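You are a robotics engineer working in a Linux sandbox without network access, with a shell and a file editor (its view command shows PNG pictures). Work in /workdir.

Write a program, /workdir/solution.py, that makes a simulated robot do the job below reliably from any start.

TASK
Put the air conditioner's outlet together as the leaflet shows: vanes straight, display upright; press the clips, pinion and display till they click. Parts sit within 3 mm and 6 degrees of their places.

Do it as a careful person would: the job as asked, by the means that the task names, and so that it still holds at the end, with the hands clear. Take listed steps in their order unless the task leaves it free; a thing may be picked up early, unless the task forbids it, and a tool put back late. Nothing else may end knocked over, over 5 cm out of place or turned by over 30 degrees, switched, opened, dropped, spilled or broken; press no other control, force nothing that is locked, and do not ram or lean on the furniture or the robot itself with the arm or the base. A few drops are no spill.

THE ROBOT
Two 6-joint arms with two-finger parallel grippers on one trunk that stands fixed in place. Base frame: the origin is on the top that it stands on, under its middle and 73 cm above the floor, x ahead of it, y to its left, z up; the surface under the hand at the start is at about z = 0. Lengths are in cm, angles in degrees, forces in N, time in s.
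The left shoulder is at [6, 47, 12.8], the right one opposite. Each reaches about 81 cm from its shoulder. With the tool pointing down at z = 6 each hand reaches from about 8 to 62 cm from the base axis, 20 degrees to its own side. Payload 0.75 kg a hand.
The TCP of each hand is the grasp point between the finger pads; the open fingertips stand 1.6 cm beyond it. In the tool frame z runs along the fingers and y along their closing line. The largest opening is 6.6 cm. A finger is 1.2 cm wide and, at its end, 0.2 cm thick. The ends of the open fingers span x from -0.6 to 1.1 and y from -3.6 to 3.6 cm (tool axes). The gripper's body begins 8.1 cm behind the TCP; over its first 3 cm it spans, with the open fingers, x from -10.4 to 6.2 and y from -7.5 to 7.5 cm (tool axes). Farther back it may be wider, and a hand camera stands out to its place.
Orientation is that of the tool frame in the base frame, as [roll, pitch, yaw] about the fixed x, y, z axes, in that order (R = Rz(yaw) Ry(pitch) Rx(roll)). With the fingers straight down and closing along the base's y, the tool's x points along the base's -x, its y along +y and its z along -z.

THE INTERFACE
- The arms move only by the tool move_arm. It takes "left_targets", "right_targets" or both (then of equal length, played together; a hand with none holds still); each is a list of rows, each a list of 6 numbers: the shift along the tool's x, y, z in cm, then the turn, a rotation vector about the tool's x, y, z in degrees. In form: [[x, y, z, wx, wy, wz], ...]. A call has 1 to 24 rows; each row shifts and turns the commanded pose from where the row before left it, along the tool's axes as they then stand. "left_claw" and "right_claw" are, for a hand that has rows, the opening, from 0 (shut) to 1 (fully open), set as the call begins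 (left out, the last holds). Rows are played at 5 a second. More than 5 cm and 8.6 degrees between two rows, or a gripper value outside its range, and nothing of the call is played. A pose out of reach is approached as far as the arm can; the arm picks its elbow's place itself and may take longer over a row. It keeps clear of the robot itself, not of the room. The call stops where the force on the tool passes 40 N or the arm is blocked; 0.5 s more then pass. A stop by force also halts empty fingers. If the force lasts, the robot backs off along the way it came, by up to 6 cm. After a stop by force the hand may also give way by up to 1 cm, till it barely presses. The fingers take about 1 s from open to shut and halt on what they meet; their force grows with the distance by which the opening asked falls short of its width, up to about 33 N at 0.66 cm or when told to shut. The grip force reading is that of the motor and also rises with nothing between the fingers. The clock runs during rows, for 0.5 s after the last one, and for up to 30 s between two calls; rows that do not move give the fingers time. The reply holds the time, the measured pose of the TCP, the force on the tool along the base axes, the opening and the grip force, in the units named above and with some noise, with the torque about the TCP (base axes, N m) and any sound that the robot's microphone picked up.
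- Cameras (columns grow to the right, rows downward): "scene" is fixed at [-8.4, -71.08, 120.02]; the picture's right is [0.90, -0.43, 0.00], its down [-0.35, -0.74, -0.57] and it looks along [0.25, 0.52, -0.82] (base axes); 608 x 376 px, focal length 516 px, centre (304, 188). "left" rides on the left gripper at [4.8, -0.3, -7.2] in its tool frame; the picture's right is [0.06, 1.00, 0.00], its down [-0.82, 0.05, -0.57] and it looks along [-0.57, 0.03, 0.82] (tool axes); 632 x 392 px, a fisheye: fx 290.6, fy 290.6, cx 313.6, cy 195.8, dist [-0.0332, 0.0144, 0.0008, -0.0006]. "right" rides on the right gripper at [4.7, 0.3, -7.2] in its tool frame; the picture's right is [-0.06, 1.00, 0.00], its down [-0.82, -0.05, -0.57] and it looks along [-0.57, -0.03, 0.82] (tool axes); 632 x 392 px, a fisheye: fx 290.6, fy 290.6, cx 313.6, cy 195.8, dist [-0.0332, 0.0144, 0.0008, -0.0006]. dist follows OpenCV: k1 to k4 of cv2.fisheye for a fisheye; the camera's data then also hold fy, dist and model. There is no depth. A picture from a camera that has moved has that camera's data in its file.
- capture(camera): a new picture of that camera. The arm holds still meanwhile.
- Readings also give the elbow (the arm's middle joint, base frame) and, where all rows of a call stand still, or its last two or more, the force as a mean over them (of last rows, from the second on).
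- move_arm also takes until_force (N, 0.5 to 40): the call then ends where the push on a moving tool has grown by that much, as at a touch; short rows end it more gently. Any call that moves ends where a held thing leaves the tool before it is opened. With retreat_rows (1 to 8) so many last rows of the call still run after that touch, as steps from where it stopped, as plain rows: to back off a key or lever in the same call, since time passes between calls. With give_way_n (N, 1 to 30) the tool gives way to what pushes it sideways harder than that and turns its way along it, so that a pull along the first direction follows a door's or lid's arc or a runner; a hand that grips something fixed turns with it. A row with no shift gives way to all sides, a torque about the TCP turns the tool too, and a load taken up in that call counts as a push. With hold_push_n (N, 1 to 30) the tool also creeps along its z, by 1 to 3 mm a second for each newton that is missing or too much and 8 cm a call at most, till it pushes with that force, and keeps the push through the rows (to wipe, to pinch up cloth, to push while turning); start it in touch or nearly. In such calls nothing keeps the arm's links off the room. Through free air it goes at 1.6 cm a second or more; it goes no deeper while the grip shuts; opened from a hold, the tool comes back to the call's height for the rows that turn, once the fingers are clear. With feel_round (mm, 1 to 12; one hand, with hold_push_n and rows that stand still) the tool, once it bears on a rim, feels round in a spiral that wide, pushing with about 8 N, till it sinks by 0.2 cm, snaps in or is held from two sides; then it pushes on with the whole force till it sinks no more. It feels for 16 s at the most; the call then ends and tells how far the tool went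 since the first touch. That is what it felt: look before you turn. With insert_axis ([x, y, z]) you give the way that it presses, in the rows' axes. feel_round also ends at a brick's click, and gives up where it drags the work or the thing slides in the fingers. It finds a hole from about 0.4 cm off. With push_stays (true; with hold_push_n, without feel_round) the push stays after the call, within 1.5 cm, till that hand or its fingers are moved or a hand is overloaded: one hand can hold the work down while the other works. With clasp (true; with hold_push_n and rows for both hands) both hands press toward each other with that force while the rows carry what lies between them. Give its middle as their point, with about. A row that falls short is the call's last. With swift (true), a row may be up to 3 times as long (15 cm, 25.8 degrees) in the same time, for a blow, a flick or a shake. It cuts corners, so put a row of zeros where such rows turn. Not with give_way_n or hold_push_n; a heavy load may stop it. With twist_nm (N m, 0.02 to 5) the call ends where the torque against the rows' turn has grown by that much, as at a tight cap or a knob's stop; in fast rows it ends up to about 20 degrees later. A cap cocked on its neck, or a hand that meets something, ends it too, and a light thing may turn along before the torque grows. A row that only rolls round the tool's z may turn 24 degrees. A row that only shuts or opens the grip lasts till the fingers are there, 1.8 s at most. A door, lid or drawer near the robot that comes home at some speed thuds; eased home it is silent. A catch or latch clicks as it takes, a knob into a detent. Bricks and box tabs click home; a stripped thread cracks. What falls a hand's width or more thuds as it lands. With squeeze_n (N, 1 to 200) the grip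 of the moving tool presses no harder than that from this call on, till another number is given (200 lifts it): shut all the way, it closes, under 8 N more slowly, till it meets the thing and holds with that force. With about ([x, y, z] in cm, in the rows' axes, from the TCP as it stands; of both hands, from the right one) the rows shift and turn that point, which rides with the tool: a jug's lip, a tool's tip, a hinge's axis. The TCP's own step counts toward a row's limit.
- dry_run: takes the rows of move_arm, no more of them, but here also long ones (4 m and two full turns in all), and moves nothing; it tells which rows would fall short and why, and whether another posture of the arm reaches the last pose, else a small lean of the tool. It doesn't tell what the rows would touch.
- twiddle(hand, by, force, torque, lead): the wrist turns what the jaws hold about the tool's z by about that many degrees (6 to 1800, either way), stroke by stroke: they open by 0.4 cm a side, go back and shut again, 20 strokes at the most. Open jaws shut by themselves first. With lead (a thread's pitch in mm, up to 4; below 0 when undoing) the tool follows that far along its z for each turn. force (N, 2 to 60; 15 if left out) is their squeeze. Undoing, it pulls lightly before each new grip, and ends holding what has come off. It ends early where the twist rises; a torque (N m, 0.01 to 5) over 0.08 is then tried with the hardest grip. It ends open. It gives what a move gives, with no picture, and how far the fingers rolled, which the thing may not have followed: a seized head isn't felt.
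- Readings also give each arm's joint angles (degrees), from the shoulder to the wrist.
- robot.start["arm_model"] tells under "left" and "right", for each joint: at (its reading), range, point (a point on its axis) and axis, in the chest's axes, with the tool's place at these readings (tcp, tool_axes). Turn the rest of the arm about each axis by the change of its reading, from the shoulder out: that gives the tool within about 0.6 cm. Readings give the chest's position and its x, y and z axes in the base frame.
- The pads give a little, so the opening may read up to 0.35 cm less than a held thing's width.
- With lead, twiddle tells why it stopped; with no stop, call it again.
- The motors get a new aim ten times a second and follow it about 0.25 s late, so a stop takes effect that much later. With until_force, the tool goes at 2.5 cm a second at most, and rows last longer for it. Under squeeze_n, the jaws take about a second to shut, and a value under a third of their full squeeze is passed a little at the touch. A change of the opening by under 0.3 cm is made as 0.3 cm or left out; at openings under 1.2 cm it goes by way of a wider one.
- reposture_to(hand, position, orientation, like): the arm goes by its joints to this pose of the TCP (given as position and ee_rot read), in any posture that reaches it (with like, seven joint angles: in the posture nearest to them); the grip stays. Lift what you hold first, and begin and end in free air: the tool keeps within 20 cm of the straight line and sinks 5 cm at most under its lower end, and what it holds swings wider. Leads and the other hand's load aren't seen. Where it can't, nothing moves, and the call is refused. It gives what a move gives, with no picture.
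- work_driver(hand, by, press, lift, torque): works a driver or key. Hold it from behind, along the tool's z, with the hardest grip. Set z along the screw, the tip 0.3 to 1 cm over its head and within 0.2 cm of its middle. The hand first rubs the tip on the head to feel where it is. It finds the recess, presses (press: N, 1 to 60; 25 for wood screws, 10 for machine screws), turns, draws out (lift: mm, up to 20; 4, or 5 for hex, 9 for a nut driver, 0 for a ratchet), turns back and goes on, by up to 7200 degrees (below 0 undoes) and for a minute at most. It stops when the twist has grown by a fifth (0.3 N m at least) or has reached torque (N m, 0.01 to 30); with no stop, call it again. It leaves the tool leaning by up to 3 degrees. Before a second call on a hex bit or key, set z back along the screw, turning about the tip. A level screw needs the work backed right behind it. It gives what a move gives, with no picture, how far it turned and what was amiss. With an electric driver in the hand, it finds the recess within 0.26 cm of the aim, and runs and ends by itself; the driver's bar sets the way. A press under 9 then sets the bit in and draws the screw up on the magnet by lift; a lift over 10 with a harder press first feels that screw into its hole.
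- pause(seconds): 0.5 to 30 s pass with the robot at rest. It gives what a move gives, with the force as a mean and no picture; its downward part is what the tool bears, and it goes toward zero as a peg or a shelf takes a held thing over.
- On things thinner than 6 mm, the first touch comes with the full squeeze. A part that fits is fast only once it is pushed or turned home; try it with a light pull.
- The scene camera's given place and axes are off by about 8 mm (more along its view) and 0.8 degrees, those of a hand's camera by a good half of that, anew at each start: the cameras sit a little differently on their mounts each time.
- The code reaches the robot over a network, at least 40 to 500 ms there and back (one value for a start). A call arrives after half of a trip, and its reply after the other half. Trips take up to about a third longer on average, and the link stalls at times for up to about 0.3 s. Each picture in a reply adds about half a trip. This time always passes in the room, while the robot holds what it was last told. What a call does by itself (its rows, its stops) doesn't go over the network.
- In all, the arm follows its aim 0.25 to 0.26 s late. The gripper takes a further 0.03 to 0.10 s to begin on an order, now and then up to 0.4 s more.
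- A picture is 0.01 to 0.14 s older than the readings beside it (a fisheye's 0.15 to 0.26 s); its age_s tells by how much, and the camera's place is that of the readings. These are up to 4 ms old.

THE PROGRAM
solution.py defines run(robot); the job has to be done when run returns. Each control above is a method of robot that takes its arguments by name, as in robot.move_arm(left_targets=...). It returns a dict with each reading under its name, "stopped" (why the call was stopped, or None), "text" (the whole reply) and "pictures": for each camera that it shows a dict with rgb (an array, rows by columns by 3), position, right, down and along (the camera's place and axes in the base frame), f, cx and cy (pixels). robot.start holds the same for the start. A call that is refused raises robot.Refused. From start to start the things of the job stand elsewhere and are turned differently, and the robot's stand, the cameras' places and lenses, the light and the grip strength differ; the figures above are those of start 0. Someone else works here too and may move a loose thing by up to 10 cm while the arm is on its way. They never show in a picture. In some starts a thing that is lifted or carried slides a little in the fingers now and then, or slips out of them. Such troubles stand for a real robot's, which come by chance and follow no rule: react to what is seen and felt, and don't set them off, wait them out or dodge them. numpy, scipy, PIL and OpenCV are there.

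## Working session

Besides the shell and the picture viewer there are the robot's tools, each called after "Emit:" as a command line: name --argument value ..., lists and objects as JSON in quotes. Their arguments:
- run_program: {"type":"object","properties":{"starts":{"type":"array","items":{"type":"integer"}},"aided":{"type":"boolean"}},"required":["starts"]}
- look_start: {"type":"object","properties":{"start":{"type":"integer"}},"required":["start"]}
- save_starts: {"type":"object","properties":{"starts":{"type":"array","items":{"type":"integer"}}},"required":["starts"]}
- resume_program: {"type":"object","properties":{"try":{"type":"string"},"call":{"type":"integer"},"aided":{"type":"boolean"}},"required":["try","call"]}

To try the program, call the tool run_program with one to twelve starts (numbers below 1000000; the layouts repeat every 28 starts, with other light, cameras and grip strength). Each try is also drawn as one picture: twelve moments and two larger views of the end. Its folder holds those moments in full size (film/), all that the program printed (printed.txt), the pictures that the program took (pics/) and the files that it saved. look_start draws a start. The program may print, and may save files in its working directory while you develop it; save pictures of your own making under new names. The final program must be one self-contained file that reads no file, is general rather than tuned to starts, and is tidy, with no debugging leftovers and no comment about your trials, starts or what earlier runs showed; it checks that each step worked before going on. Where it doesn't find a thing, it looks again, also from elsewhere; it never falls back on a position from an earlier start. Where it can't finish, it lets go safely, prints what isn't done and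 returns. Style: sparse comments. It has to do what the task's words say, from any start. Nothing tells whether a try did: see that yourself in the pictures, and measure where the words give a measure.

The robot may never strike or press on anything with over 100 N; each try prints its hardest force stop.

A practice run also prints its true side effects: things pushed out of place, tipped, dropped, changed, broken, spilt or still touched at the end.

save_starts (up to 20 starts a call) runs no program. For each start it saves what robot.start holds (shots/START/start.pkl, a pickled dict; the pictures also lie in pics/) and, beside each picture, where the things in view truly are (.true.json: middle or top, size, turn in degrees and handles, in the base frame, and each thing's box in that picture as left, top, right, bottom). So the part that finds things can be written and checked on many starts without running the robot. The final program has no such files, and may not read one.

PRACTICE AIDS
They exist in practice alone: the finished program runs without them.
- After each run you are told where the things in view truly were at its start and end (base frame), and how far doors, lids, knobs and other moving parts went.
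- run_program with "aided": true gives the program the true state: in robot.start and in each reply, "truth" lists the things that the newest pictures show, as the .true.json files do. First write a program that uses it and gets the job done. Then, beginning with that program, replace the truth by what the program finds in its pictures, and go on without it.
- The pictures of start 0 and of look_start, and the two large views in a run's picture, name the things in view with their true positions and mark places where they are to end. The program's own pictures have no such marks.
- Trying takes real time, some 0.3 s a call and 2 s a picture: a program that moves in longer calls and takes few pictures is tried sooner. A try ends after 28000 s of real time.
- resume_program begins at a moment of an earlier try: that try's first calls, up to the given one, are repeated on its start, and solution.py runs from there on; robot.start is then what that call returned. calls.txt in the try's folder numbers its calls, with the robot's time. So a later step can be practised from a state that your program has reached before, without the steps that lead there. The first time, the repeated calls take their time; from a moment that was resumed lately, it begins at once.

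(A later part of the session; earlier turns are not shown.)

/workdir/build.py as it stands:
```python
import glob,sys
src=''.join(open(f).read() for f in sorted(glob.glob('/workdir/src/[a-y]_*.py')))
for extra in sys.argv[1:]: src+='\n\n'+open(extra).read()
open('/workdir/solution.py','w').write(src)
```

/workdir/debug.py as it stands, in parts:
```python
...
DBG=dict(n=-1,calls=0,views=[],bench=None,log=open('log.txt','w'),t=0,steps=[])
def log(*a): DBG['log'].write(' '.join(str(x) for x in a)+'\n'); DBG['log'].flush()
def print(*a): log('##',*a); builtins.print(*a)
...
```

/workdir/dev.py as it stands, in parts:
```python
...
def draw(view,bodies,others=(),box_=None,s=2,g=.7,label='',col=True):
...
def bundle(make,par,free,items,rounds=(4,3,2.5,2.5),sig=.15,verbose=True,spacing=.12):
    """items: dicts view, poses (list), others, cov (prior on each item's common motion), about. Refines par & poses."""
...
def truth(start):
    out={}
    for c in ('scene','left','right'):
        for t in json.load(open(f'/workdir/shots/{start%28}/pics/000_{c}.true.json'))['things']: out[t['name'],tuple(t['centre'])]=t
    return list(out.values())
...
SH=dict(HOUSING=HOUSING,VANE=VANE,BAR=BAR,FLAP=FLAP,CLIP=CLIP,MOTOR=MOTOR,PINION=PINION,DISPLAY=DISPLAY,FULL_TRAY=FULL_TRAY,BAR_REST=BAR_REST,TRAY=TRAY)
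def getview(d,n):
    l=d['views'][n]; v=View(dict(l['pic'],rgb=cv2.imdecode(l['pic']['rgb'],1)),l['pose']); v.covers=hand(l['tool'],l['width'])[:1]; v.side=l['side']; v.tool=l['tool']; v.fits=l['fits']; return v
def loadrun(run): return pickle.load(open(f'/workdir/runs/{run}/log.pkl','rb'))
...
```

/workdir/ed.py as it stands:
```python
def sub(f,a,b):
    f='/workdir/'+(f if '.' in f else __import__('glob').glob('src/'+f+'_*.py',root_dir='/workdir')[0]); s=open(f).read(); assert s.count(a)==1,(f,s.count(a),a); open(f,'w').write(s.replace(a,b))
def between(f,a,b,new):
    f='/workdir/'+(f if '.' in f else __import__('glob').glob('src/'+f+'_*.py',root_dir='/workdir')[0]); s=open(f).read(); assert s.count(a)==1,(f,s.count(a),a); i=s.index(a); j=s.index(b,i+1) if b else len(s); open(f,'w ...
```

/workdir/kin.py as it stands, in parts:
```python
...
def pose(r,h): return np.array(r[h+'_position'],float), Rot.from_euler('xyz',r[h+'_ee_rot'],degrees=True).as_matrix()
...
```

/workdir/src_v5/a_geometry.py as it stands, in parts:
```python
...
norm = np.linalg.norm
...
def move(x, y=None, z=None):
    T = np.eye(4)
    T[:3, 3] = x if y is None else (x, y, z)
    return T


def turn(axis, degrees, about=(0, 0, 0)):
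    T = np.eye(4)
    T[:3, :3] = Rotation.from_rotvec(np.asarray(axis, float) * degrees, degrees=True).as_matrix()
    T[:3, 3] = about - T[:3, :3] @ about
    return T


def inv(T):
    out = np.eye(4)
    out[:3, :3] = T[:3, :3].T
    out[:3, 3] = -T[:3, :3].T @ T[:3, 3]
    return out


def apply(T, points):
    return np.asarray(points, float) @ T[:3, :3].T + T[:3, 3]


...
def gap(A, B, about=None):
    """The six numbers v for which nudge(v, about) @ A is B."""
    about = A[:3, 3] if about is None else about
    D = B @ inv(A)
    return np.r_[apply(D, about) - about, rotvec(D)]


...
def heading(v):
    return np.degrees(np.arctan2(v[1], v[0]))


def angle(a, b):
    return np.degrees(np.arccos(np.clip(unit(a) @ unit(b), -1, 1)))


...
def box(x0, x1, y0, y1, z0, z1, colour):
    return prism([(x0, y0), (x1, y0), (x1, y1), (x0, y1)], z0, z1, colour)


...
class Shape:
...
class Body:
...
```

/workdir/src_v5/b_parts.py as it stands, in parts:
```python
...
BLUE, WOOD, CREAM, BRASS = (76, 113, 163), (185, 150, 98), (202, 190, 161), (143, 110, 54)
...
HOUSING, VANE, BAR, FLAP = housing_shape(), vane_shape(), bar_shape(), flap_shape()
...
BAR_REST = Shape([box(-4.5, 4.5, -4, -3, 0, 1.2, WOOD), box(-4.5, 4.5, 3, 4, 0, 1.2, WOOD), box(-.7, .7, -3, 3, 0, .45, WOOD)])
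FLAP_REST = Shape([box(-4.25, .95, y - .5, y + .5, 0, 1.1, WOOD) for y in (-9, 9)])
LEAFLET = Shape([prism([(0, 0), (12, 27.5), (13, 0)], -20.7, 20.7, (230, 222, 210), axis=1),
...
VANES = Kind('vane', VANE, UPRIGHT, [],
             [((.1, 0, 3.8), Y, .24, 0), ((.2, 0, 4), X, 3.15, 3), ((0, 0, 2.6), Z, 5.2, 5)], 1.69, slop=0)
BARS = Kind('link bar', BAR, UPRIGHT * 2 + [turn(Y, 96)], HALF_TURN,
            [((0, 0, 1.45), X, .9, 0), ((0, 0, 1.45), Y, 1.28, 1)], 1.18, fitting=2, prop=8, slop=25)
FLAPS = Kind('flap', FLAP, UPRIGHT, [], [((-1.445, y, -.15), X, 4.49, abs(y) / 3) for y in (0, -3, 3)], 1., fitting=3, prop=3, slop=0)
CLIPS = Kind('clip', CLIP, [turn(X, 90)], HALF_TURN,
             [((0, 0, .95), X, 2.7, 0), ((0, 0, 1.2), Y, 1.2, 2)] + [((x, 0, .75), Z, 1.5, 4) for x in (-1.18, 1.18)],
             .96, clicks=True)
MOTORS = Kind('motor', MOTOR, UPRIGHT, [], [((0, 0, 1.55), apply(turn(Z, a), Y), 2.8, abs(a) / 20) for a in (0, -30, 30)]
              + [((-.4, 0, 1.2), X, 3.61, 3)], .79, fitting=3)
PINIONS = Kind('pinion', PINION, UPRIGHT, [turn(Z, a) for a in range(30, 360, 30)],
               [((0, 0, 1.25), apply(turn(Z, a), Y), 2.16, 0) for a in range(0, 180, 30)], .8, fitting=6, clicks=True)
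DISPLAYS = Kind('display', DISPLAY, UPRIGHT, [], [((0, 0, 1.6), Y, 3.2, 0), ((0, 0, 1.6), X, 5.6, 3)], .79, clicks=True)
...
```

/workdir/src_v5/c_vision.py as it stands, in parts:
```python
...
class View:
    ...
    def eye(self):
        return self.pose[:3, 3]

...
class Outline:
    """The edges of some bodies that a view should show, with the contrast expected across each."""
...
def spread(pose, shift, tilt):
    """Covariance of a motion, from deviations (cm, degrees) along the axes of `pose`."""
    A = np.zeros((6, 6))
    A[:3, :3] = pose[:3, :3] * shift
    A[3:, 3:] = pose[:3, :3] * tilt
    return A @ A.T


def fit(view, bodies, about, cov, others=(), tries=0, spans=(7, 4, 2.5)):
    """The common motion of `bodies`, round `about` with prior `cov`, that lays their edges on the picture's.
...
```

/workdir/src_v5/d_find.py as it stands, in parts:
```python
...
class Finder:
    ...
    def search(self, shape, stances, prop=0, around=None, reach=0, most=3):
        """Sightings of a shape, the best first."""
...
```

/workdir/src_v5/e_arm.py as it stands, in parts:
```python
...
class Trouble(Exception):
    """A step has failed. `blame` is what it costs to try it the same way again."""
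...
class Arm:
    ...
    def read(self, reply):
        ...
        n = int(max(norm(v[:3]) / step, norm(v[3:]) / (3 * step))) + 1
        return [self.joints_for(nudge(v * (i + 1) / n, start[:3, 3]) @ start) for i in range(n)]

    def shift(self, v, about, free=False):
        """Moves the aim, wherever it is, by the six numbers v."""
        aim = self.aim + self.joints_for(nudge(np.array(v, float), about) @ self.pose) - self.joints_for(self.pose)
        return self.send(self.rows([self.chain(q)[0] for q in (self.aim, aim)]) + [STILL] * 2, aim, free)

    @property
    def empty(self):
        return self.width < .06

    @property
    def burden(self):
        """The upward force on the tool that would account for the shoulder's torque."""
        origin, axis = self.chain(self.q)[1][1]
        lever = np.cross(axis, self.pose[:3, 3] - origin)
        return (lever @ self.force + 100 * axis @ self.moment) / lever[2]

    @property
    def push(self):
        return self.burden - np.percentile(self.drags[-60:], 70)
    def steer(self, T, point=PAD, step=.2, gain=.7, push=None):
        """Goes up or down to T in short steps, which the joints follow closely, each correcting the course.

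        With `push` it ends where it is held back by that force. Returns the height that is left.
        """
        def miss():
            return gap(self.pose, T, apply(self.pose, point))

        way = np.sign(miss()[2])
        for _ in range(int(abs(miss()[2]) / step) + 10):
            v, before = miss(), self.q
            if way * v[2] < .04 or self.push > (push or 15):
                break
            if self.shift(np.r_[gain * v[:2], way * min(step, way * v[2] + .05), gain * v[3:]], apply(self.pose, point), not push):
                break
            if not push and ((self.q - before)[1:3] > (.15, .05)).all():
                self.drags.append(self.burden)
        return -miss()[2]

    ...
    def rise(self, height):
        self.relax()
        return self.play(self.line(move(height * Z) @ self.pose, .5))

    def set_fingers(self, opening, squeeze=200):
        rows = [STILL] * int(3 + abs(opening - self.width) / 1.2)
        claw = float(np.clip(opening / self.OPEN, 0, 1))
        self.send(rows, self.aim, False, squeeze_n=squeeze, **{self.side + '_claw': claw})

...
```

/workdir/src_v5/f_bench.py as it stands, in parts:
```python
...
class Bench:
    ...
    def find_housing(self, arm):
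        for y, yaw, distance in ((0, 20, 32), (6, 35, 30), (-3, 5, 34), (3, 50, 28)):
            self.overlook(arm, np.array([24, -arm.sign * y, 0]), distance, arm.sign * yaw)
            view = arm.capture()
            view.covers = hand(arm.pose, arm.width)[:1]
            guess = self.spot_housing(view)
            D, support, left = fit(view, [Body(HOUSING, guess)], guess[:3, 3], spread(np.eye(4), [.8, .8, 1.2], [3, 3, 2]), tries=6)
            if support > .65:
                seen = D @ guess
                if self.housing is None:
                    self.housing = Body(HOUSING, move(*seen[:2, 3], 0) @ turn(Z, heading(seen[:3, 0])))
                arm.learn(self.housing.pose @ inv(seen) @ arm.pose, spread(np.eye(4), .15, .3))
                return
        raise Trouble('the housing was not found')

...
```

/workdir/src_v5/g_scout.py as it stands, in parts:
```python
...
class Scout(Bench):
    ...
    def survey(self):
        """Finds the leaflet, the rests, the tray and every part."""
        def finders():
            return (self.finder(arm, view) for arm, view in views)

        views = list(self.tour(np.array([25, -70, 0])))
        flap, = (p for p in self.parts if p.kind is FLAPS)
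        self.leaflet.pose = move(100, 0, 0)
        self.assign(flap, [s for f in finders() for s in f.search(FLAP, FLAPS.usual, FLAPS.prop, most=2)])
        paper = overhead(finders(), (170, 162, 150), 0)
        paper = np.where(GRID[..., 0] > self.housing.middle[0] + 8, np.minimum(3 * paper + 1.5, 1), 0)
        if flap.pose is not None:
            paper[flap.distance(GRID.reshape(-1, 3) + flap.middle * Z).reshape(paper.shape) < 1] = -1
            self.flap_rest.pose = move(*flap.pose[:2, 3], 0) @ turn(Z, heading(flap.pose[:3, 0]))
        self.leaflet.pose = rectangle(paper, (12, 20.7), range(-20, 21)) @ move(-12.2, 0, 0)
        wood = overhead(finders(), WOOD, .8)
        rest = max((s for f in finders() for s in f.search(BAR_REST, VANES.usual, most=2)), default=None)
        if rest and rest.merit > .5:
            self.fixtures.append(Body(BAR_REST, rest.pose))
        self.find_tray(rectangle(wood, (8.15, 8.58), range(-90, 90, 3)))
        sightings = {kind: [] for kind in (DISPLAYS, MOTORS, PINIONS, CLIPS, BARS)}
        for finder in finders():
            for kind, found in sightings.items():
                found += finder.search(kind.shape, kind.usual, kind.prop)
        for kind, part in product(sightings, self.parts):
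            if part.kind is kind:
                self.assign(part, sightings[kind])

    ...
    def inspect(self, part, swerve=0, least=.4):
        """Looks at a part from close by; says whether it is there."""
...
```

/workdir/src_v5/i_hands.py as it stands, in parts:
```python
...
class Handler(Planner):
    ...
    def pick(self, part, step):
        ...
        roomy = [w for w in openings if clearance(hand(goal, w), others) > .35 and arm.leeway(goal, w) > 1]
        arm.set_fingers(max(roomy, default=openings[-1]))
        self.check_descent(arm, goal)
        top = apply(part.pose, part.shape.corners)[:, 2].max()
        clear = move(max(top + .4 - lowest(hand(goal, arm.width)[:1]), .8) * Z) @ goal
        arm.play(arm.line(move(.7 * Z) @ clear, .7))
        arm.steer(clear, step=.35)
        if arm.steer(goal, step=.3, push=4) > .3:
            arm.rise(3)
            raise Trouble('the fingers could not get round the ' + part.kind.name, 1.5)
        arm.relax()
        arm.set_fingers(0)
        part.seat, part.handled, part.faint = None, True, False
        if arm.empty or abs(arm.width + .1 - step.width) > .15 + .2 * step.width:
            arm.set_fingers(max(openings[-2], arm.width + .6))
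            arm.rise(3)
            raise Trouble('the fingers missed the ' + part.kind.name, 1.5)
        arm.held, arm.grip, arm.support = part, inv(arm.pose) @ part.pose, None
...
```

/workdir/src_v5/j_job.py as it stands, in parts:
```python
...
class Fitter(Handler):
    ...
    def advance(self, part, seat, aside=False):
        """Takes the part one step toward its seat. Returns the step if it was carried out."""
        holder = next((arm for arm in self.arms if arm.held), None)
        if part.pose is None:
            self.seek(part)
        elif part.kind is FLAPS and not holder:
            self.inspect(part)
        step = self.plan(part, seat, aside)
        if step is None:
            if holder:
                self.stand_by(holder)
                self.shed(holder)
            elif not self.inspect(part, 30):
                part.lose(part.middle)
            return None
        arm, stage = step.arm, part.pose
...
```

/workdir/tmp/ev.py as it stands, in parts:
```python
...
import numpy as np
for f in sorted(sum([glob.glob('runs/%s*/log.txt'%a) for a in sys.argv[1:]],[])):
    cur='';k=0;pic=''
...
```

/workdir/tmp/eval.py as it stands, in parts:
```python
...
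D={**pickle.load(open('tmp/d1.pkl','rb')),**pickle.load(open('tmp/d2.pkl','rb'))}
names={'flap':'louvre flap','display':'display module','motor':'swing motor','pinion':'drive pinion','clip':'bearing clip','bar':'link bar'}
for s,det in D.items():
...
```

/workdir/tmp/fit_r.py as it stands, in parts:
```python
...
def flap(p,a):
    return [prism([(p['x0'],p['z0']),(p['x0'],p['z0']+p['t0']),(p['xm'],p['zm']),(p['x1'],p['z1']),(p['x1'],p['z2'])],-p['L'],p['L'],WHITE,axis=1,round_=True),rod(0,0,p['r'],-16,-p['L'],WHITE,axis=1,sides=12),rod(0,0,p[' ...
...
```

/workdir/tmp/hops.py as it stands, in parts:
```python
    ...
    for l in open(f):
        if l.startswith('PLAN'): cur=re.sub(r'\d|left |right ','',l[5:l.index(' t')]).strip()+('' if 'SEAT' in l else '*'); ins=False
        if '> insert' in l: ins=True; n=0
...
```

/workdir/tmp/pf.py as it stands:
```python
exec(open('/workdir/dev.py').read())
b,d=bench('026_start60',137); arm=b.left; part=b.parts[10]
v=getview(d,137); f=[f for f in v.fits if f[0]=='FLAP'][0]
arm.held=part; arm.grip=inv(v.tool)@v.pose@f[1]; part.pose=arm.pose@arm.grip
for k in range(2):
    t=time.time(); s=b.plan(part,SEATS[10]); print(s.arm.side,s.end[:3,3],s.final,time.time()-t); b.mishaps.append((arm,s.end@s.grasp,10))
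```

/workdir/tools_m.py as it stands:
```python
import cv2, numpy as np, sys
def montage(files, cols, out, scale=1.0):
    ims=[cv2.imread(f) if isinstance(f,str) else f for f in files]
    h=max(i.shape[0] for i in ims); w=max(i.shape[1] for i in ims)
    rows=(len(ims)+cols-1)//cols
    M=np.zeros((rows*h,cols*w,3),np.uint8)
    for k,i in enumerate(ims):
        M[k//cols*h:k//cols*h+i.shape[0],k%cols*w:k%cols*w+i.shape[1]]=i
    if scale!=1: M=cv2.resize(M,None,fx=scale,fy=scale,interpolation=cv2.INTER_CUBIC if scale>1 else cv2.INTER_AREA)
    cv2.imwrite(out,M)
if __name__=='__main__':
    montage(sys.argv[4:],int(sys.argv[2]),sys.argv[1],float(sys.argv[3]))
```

```bash
cd /workdir && export OMP_NUM_THREADS=1 && cat > tmp/s.py <<'E'
exec(open('/workdir/dev.py').read())
ims=[]
for run,ns in (('028_start73',(101,102,103)),('028_start88',(134,135,136))):
    d=loadrun(run)
    for n in ns:
        v=getview(d,n); f=max([f for f in v.fits if f[0] in('VANE','CLIP')],key=lambda f:f[2]); b=Body(SH[f[0]],v.pose@f[1])
        ims.append(draw(v,[b],v.covers,(110,10,520,380),s=1.15,g=.6,label='%s %d'%(run[-2:],n)))
montage(ims,3,'tmp/m.png')
E
python3 tmp/s.py; grep -v "fingers 6\|> rise" runs/028_start73/log.txt | awk '/PLAN vane 6 t1378/{p=1} p' | grep -A6 "push 8.6" | head -8 | cut -c1-120
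```

```text
        cmd  -0.2  -0.1  -3.0 | off   2.5   0.3  19.9   -0.6  -0.3   0.1 | F  -1.1   0.2  14.8 b 13.0 push 8.6
        cmd   0.0   0.0   4.3 | off   0.3   0.3  19.7   -0.1  -0.2   0.3 | F   1.4  -0.5   3.2 b 6.2 push 1.8
        cmd   0.0   0.0   1.5 | off  -1.1   0.3  20.2    0.3   0.0  -0.1 | F   3.6  -2.6  -3.3 b 0.5 push -3.8
## the fingers could not get round the vane
PLAN vane 6 t1420 c718 left from [14.  34.7  3.5] lean (-20, 0) w 0.24 -> [28.  -7.9  0.8] lean (-20, 0) slop 0 up 0 SEA
[102 l c722 H 0.88 d[-0.17 -0.02  0.05]]
     tray 0.52 [ 0. -0.  0.  0.  0.  0.]
```

View /workdir/tmp/m.png

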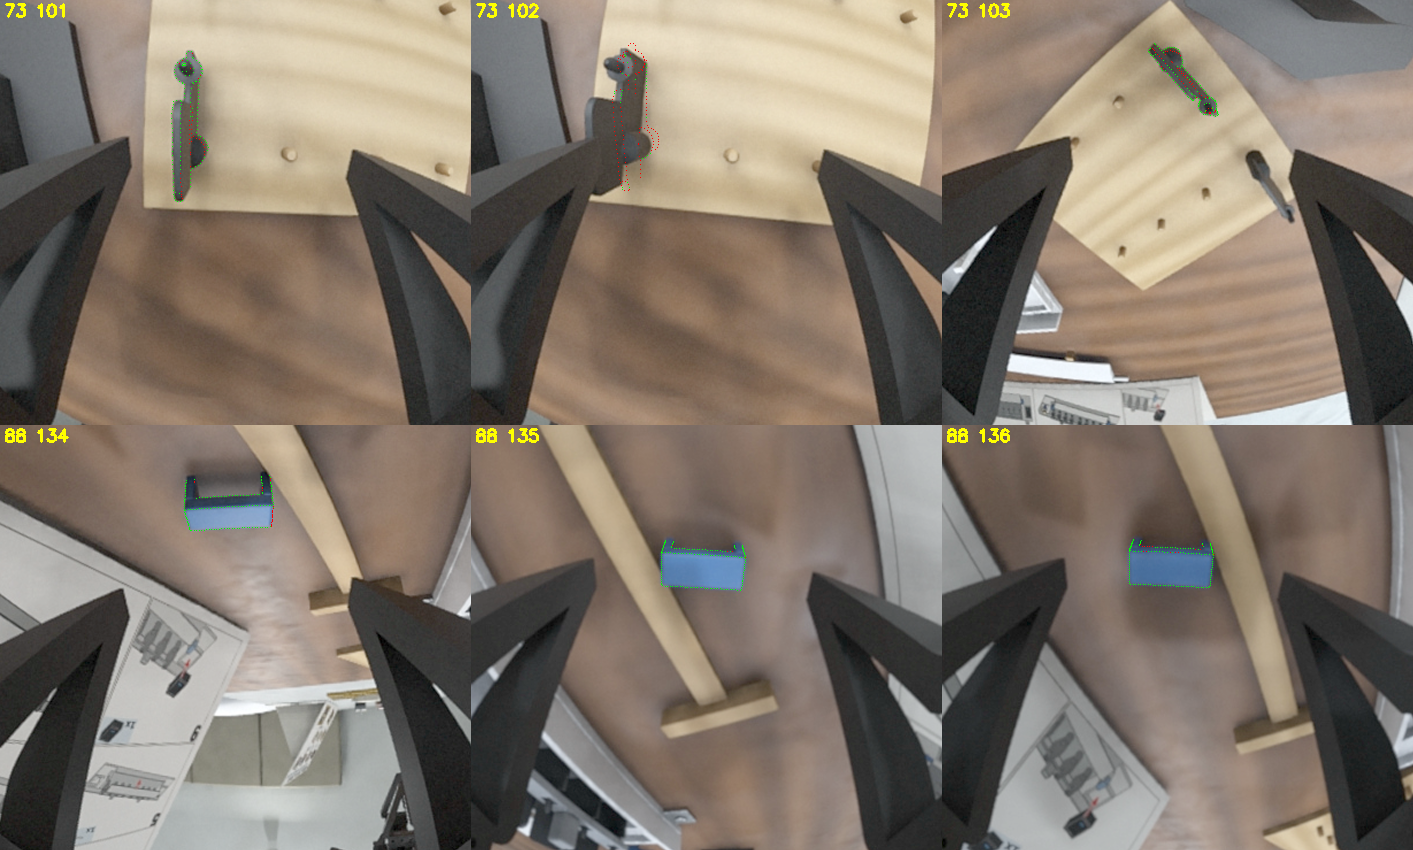

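```bash
cd /workdir && export OMP_NUM_THREADS=1 && cat > tmp/s.py <<'E'
exec(open('/workdir/dev.py').read())
import re
def make(p): return [box(p['x0'],p['x1'],s*p['y']-p['w'],s*p['y']+p['w'],0,p['h'],WOOD) for s in(-1,1)]+[box(p['a'],p['b'],-p['y']+p['w'],p['y']-p['w'],0,p['k'],WOOD)]
par=dict(x0=-4.25,x1=.95,y=9,w=.5,h=1.1,a=-2.25,b=-1.05,k=.45); items=[]
S=Shape(make(par))
for st in (62,64,68,70,71,73,74,75,76,88):
    run='028_start%d'%st; d=loadrun(run); L=open(f'runs/{run}/log.txt').read().split('\n')
    i=next(i for i,l in enumerate(L) if l.startswith('ERROR flap')); n0=int(re.findall(r'\[(\d+) [lr]',' '.join(L[:i]))[-1])
    pl=next(i for i,l in enumerate(L) if l.startswith('PLAN flap')); nc=int(re.findall(r'\[(\d+) [lr]',' '.join(L[pl:]))[0])
    R=d['fixtures'][3][1]; F=d['views'][nc]['parts'][10]; best=[]
    for n in range(n0,len(d['views'])):
        v=getview(d,n); oth=[Body(HOUSING,d['H'])]
        if v.fits and v.fits[0][0]=='HOUSING' and v.fits[0][2]>.7 and norm(v.eye-R[:3,3])<30 and len(Outline(v,[Body(S,R)],oth))>250:
            D,s,_=fit(v,[Body(S,R)],R[:3,3],spread(R,[.7,.7,.05],[.2,.2,3]),oth,4); best.append((s,n,D@R))
    if best:
        s,n,T=max(best,key=lambda b:b[0]); print(st,n,round(s,2),'vs rest',gap(np.eye(4),inv(R)@T)[[0,1,5]],'vs flap',gap(np.eye(4),inv(F)@T)[[0,1,5]])
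        if s>.6: items.append(dict(view=getview(d,n),poses=[T],others=oth,cov=spread(T,[.3,.3,.03],[.1,.1,1]),about=T[:3,3]))
bundle(make,par,['x0','y','w','h','a','b','k'],items)
E
python3 tmp/s.py; cat > tmp/pk.py <<'E'
import glob,re,numpy as np
R=[]
for f in glob.glob('runs/02[68]*/log.txt'):
    cur=None
    for l in open(f):
        if l.startswith('PLAN'):
            cur=l if l.startswith('PLAN vane') else None
        if cur and 'fingers 0.00' in l:
            p=np.array(re.search(r'from \[([^\]]*)\]',cur)[1].split(),float); m=np.array(re.search(r'\[([^\]]*)\]',l)[1].split(),float)
            R.append((np.hypot(p[0]-6,abs(p[1])-47),np.hypot(*m[:2])))
R=np.array(R)
for a,b in((0,17),(17,20),(20,25),(25,35),(35,70)):
    k=(R[:,0]>a)&(R[:,0]<=b); print(a,b,k.sum(),np.percentile(R[k,1],(50,90,100)).round(1))
E
python3 tmp/pk.py
```

```text
64 169 0.74 vs rest [-0.14  0.07 -1.07] vs flap [ 0.01 -0.01  0.07]
68 173 0.73 vs rest [ 0.04 -0.    0.2 ] vs flap [0.02 0.03 0.21]
70 168 0.73 vs rest [ 0.1   0.01 -0.06] vs flap [ 0.   -0.03 -0.03]
71 174 0.73 vs rest [-0.06  0.   -0.64] vs flap [ 0.04 -0.01 -0.19]
73 178 0.73 vs rest [ 0.07 -0.01  0.19] vs flap [ 0.   -0.1   0.03]
76 169 0.74 vs rest [-0.14 -0.07 -0.46] vs flap [-0.02 -0.01  0.28]
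88 166 0.69 vs rest [ 0.12 -0.54 -1.1 ] vs flap [ 0.09 -0.57 -0.85]
x0=-4.553(29) y=8.940(19) w=0.495(7) h=1.295(48) a=-2.485(32) b=-1.107(33) k=0.603(40)
support [0.95 0.96 0.97 0.97 0.94 0.97 0.95]
0 17 12 [0.4 0.6 0.6]
17 20 10 [0.3 0.5 0.7]
20 25 28 [0.4 0.9 1. ]
25 35 77 [0.4 0.8 1.4]
35 70 73 [0.4 1.  2.5]
```

```bash
cd /workdir && export OMP_NUM_THREADS=1 && cat > tmp/mv.py <<'E'
exec(open('/workdir/dev.py').read())
import re
K=[VANES]*8+[BARS,BARS,FLAPS,CLIPS,CLIPS,MOTORS,PINIONS,DISPLAYS]
for f in sorted(sum([glob.glob('runs/%s*/log.txt'%a) for a in sys.argv[1:]],[])):
    run=f[5:-8]; st=int(run.split('start')[1]); L=open(f).read().split('\n'); T=truth(st); seen=set(); last=None; out=[]
    key={'link bar':'link bar','clip':'bearing clip','motor':'swing motor','pinion':'drive pinion','display':'display module','flap':'louvre flap'}
    for l in L:
        if l.startswith('PLAN'): last=l
        if 'fingers 0.00' in l and last:
            nm=re.sub(r'\d|left |right ','',last[5:last.index(' t')]).strip()
            if nm in key:
                p=np.array(re.search(r'from \[([^\]]*)\]',last)[1].split(),float)
                known=[np.array(t['centre'][:2]) for t in T if t['name']==key[nm]]+[np.array(q) for n,q in seen if n==nm]
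                dist=min(norm(p[:2]-k) for k in known)
                if dist>2.8: out.append('%s %.1f t%s'%(nm,dist,re.search(r' t(\d+)',last)[1]))
                seen.add((nm,tuple(np.array(re.search(r'-> \[([^\]]*)\]',last)[1].split(),float)[:2])))
    print(run,out)
E
python3 tmp/mv.py 021 023 026 028;  grep -v "  cmd\|steer\|fingers [0-9]\|> rise" runs/028_start70/log.txt | grep -B3 -A16 "^\[133 " | cut -c1-135
```

```text
021_start0 []
021_start21 ['clip 5.8 t1996']
021_start9 ['link bar 3.3 t363', 'clip 16.2 t1616']
023_start28 []
023_start29 []
023_start35 []
023_start38 []
026_start28 []
026_start35 []
026_start39 ['clip 7.0 t1872']
026_start41 ['clip 9.7 t1450']
026_start44 []
026_start55 []
026_start58 []
026_start59 []
026_start60 ['link bar 8.1 t1228', 'flap 3.7 t1389']
026_start61 []
028_start62 ['clip 9.2 t1792']
028_start64 []
028_start68 []
028_start70 []
028_start71 ['clip 15.5 t1620']
[132 r c1024]
     grip 0.86 of 0.86 [-0.    0.   -0.01 -0.03 -0.03 -0.01] w 2.59
   > let_go
[133 r c1043]
     check CLIP 0.38 sup 0.81 shown 1.00 [ 0.01 -0.11 -0.21 -0.39 -0.18 -0.18] [16.01 23.89  0.54]
     check CLIP 0.40 sup 0.84 shown 1.00 [ 0.04 -0.06 -0.24 -0.88 -0.25 -0.81] [16.04 23.95  0.51]
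   > inspect
[134 l c1048 H 0.85 d[-0.18  0.17 -0.48]]
     check CLIP 0.70 sup 0.92 shown 1.00 [-0.04 -0.32 -0.06 -0.1   0.22 -1.12] [15.97 23.68  0.69]
PLAN left clip t1851 c1048 left from [16.  23.7  0.7] lean (-5, 0) w 2.70 -> [24.7 12.6  2.8] lean (-5, 0) slop 0 up 0 SEAT
[135 l c1051 H 0.83 d[-0.21  0.9  -0.4 ]]
     check CLIP 0.88 sup 0.95 shown 1.00 [-0.07 -0.05 -0.19  0.12  0.01  1.24] [15.89 23.64  0.5 ]
[136 l c1066 H 0.88 d[ 0.39 -0.39  0.53]]
     grip 0.88 of 0.88 [ 0.    0.02  0.02  0.33 -0.78 -0.11] w 2.59
   > insert
[137 l c1069 H 0.86 d[-0.16  0.36 -0.87]]
     grip 0.56 of 0.45 0.51 [-0.    0.   -0.   -0.06  0.07  0.06] w 2.59
[138 l c1075 H 0.78 d[ 0.02  0.14 -0.32]]
     grip 0.60 of 0.55 0.66 [-0.    0.    0.   -0.02  0.37 -0.01] w 2.59
   > pressTraceback (most recent call last):
  File "/workdir/tmp/mv.py", line 14, in <module>
    dist=min(norm(p[:2]-k) for k in known)
ValueError: min() iterable argument is empty
```

```bash
cd /workdir && cat > tmp/mv.py <<'E'
import sys,glob,re,numpy as np
for f in sorted(sum([glob.glob('runs/%s*/log.txt'%a) for a in sys.argv[1:]],[])):
    last=None; out=[]; picked=False
    for l in open(f):
        if 'fingers 0.00' in l or '##' in l: last=None
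        if '> seek' in l: out.append('seek')
        if l.startswith('PLAN'):
            p=np.array(re.search(r'from \[([^\]]*)\]',l)[1].split(),float); nm=l[5:l.index(' t')]
            if last and last[0]==nm and np.linalg.norm(p-last[1])>1.2: out.append('%s %.1f %s'%(nm,np.linalg.norm(p-last[1]),re.search(r' t(\d+)',l)[0]))
            last=nm,p
    if out: print(f[5:-8],out)
E
python3 tmp/mv.py 01 02; grep -v "  cmd\|steer\|fingers [0-9]\|> rise" runs/026_start39/log.txt | grep -B12 -A22 "^\[137 " | grep -v "check CLIP 0.[01]" | cut -c1-135
```

```text
020_start0 ['seek', 'seek']
020_start21 ['left clip 9.6  t445', 'right clip 2.1  t579', 'seek']
021_start21 ['left clip 6.0  t1915', 'left clip 14.7  t2188']
021_start9 ['left clip 16.1  t1616']
023_start28 ['vane 8 34.0  t1269', 'vane 6 15.1  t2295']
026_start39 ['left clip 7.1  t1872', 'display 17.2  t2382']
026_start41 ['left clip 9.8  t1450']
026_start60 ['left link bar 13.6  t1228']
028_start62 ['left clip 10.1  t1792']
028_start64 ['left clip 11.4  t1642']
028_start71 ['left clip 39.6  t1620']
028_start74 ['right clip 8.7  t1610']
028_start76 ['left link bar 4.9  t1330']
[133 r c1021 H 0.72 d[-0.35 -0.54 -0.23]]
     check CLIP 0.93 sup 0.99 shown 1.00 [-0.02  0.01 -0.06  0.   -0.01  0.24] [ 31.29 -29.41   0.47]
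[134 r c1035 H 0.74 d[ 0.36 -0.01  0.48]]
     grip 0.90 of 0.90 [ 0.    0.    0.03  0.39  0.06 -0.02] w 2.58
   > set_down
[135 r c1039]
     grip 0.79 of 0.82 [-0.01 -0.   -0.03 -0.04  1.49  0.04] w 2.58
   > let_go
[136 r c1052 H 0.49 d[0.   0.14 0.7 ]]
     check CLIP 0.53 sup 0.97 shown 1.00 [ 0.2  -0.31 -0.08  0.43  0.12 -0.33] [10.2  12.19  0.67]
PLAN left clip t1845 c1052 left from [10.2 12.2  0.7] lean (0, 0) w 2.70 -> [24.  12.6  2.8] lean (0, 0) slop 0 up 0 SEAT
[137 l c1057 H 0.74 d[-0.2   0.51 -0.48]]
   > inspect
[138 l c1060 H 0.58 d[ 0.24 -0.14  1.  ]]
   > inspect
[139 l c1063]
     check CLIP 0.49 sup 0.63 shown 1.00 [-0.04 -0.02 -0.01  0.16  0.09  1.02] [ 6.68 18.41  0.74]
     check CLIP 0.50 sup 0.64 shown 1.00 [-0.02 -0.   -0.03  0.23  0.04  0.07] [ 6.66 18.41  0.72]
PLAN left clip t1872 c1063 left from [ 6.7 18.4  0.7] lean (0, 0) w 2.70 -> [24.  12.6  2.8] lean (0, 0) slop 0 up 0 SEAT
[140 l c1066]
     check CLIP 0.38 sup 0.68 shown 1.00 [-0.03  0.05 -0.15 -0.13  0.02 -0.24] [ 6.63 18.46  0.56]
     check CLIP 0.23 sup 0.36 shown 1.00 [ 0.35  0.09  0.01 -0.09  0.06 26.52] [ 6.58 18.56  0.61]
     check CLIP 0.42 sup 0.73 shown 1.00 [-0.01 -0.   -0.31 -0.3   0.5  -0.32] [ 6.66 18.4   0.41]
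[141 l c1082]
     grip 0.48 of 0.48 0.49 [ 0.01  0.01  0.02 -0.07  0.05  0.08] w 2.60
   > insert
[142 l c1085 H 0.83 d[-0.26  0.36 -0.73]]
     grip 0.44 of 0.33 [ 0.02 -0.    0.05 -0.02 -0.74  0.03] w 2.60
```

```bash
cd /workdir && grep -v "  cmd\|steer\|fingers [0-9]\|> rise" runs/028_start71/log.txt | grep -B22 -A3 "PLAN left clip t1620" | grep -v "check CLIP 0.[01]" | cut -c1-135 | tail -18; echo;  grep -v "  cmd\|steer\|fingers [0-9]\|> rise" runs/028_start76/log.txt | grep -B12 -A3 "PLAN left link bar t1330" | cut -c1-135
```

```text
[140 r c1092 H 0.64 d[ 0.39 -0.03  0.28]]
     grip 0.89 of 0.89 [ 0.02  0.01  0.02  0.42 -0.15  0.15] w 2.59
   > set_down
## the right arm has no free way
   > take_stock
[141 r c1095 H 0.80 d[-0.18 -0.04 -0.04]]
     grip 0.69 of 0.69 [-0.03 -0.03 -0.01 -1.2   2.54 -0.08] w 2.59
PLAN left clip t1578 c1095 right from [ 16.6 -30.4   5.9] lean (3, 1) w 2.70 -> [13.1  8.8  0. ] lean (45, 0) slop 15 up 0 
   > set_down
[142 r c1098 H 0.83 d[-0.26  0.28  0.07]]
     grip 0.85 of 0.85 [ 0.02  0.    0.02  0.04 -2.14 -0.03] w 2.59
   > let_go
[143 r c1115 H 0.83 d[-0.49  0.08  0.41]]
     check CLIP 0.75 sup 0.97 shown 1.00 [ 0.14 -0.33 -0.13 -0.01  0.09 -1.11] [13.14  8.67  0.63]
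PLAN left clip t1620 c1115 left from [13.1  8.7  0.6] lean (0, 0) w 2.70 -> [24.5 12.8  2.8] lean (0, 0) slop 0 up 0 SEAT
[144 l c1120 H 0.75 d[-0.1   0.16 -0.41]]
     check CLIP 0.75 sup 0.89 shown 1.00 [ 0.11 -0.26 -0.06 -0.15  0.28 -0.09] [13.26  8.41  0.56]
[145 l c1134 H 0.72 d[ 0.08 -0.25  0.53]]

     not allowed right [11.8  0.5  1.5]
## the right arm would meet the robot
   > take_stock
[107 r c751 H 0.84 d[-0.02 -0.1   0.07]]
     grip 0.63 of 0.63 0.63 [ 0.02 -0.04 -0.01  0.02 -0.5   0.02] w 0.89
PLAN left link bar t1301 c751 right from [12.   0.4  6.3] lean (2, 1) w 0.90 -> [12.1  0.1  0. ] lean (-20, 0) slop 5 up 0 
   > set_down
[108 r c754 H 0.86 d[-0.39 -0.44 -0.4 ]]
     grip 0.73 of 0.73 [ 0.    0.01  0.    0.05  0.07 -0.27] w 0.89
   > let_go
[109 r c765 H 0.84 d[-0.12  0.39  0.73]]
     check BAR 0.82 sup 0.89 shown 1.00 [ 0.05 -0.02  0.19  0.17  0.59 -0.15] [12.05 -0.02  1.39]
PLAN left link bar t1330 c765 left from [12.  -0.   1.4] lean (0, 1) w 0.90 -> [32.1 10.4  4. ] lean (0, 0) slop 0 up 0 SEAT
[110 l c770 H 0.84 d[-0.29  0.27 -0.21]]
     check BAR 0.70 sup 0.73 shown 0.91 [ 0.02 -0.04 -0.22 -0.07  0.99 -0.04] [12.07 -0.05  1.18]
[111 l c788 H 0.86 d[ 0.06 -0.17  0.81]]
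```

```bash
cd /workdir && export OMP_NUM_THREADS=1 && python3 - <<'E'
from ed import *
sub('b',"FLAP_REST = Shape([box(-4.25, .95, y - .5, y + .5, 0, 1.1, WOOD) for y in (-9, 9)])",
 "FLAP_REST = Shape([box(-4.55, .95, y - .5, y + .5, 0, 1.2, WOOD) for y in (-9, 9)] + [box(-2.45, -1.1, -8.5, 8.5, 0, .6, WOOD)])")
sub('e',"""    @property
    def burden(self):""","""    @property
    def barred(self):
        return "robot's body" in self.reply['text']

    @property
    def burden(self):""")
sub('e',"""            if self.shift(np.r_[gain * v[:2], way * min(step, way * v[2] + .05), gain * v[3:]], apply(self.pose, point), not push):
                break
""","""            v = np.r_[gain * v[:2], way * min(step, way * v[2] + .05), gain * v[3:]]
            if self.shift(v, apply(self.pose, point), not push) or self.barred:
                break
""")
sub('i',"""            arm.rise(3)
            raise Trouble('the fingers could not get round the ' + part.kind.name, 1.5)""","""            blame = 20 if arm.barred else 1.5
            arm.rise(3)
            raise Trouble('the fingers could not get round the ' + part.kind.name, blame)""")
sub('j',"""            self.inspect(part)
        step =""","""            if self.inspect(part) and not part.handled:
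                self.flap_rest.pose = flat(part.pose)
        step =""")
sub('g',"move(*flap.pose[:2, 3], 0) @ turn(Z, heading(flap.pose[:3, 0]))","flat(flap.pose)")
sub('f',"Body(HOUSING, move(*seen[:2, 3], 0) @ turn(Z, heading(seen[:3, 0])))","Body(HOUSING, flat(seen))")
sub('a',"""def angle(a, b):""",'''def flat(T):
    """The level pose on the table under T."""
    return move(*T[:2, 3], 0) @ turn(Z, heading(T[:3, 0]))


def angle(a, b):''')
E
cat > slips.py <<'E'
# start is told apart by its readings; plan: (kind name, nth carry of that kind, fraction of the way)
_seed=None
def _follow(self,arm,path,f=Bench.follow):
    global _seed
    if _seed is None:
        r=np.random.default_rng(int(abs(self.robot.start['left_position'][0]*1e4+self.robot.start['right_position'][1]*1e2)))
        kinds=['vane','link bar','flap','clip','motor','pinion','display']; n=dict(vane=8,clip=3); n['link bar']=2
        _seed={k:[int(r.integers(n.get(k,1))),r.uniform(.05,1)] for k in r.choice(kinds,3,replace=False,p=[.25,.15,.1,.14,.12,.12,.12])}
        log('SLIPS',_seed)
    if arm.held and path is not None and arm.held.kind.name in _seed and not arm.empty:
        s=_seed[arm.held.kind.name]; s[0]-=1
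        if s[0]==-1:
            i=max(1,int(len(path)*s[1])); f(self,arm,path[:i]); print('DROP',arm.held.kind.name,(arm.pose@arm.grip)[:3,3].round(1),'t%.0f'%DBG['t'])
            arm.set_fingers(min(arm.width+1.5,6.6)); self.robot.pause(seconds=1); arm.set_fingers(0); path=path[i:] or path[-1:]
    return f(self,arm,path)
Bench.follow=_follow
E
python3 build.py debug.py slips.py; python3 tmp/pf.py
```

```text
left [19.22  2.73  3.08] True 0.2641923427581787
left [36.75  3.16  1.45] False 0.5932645797729492
```

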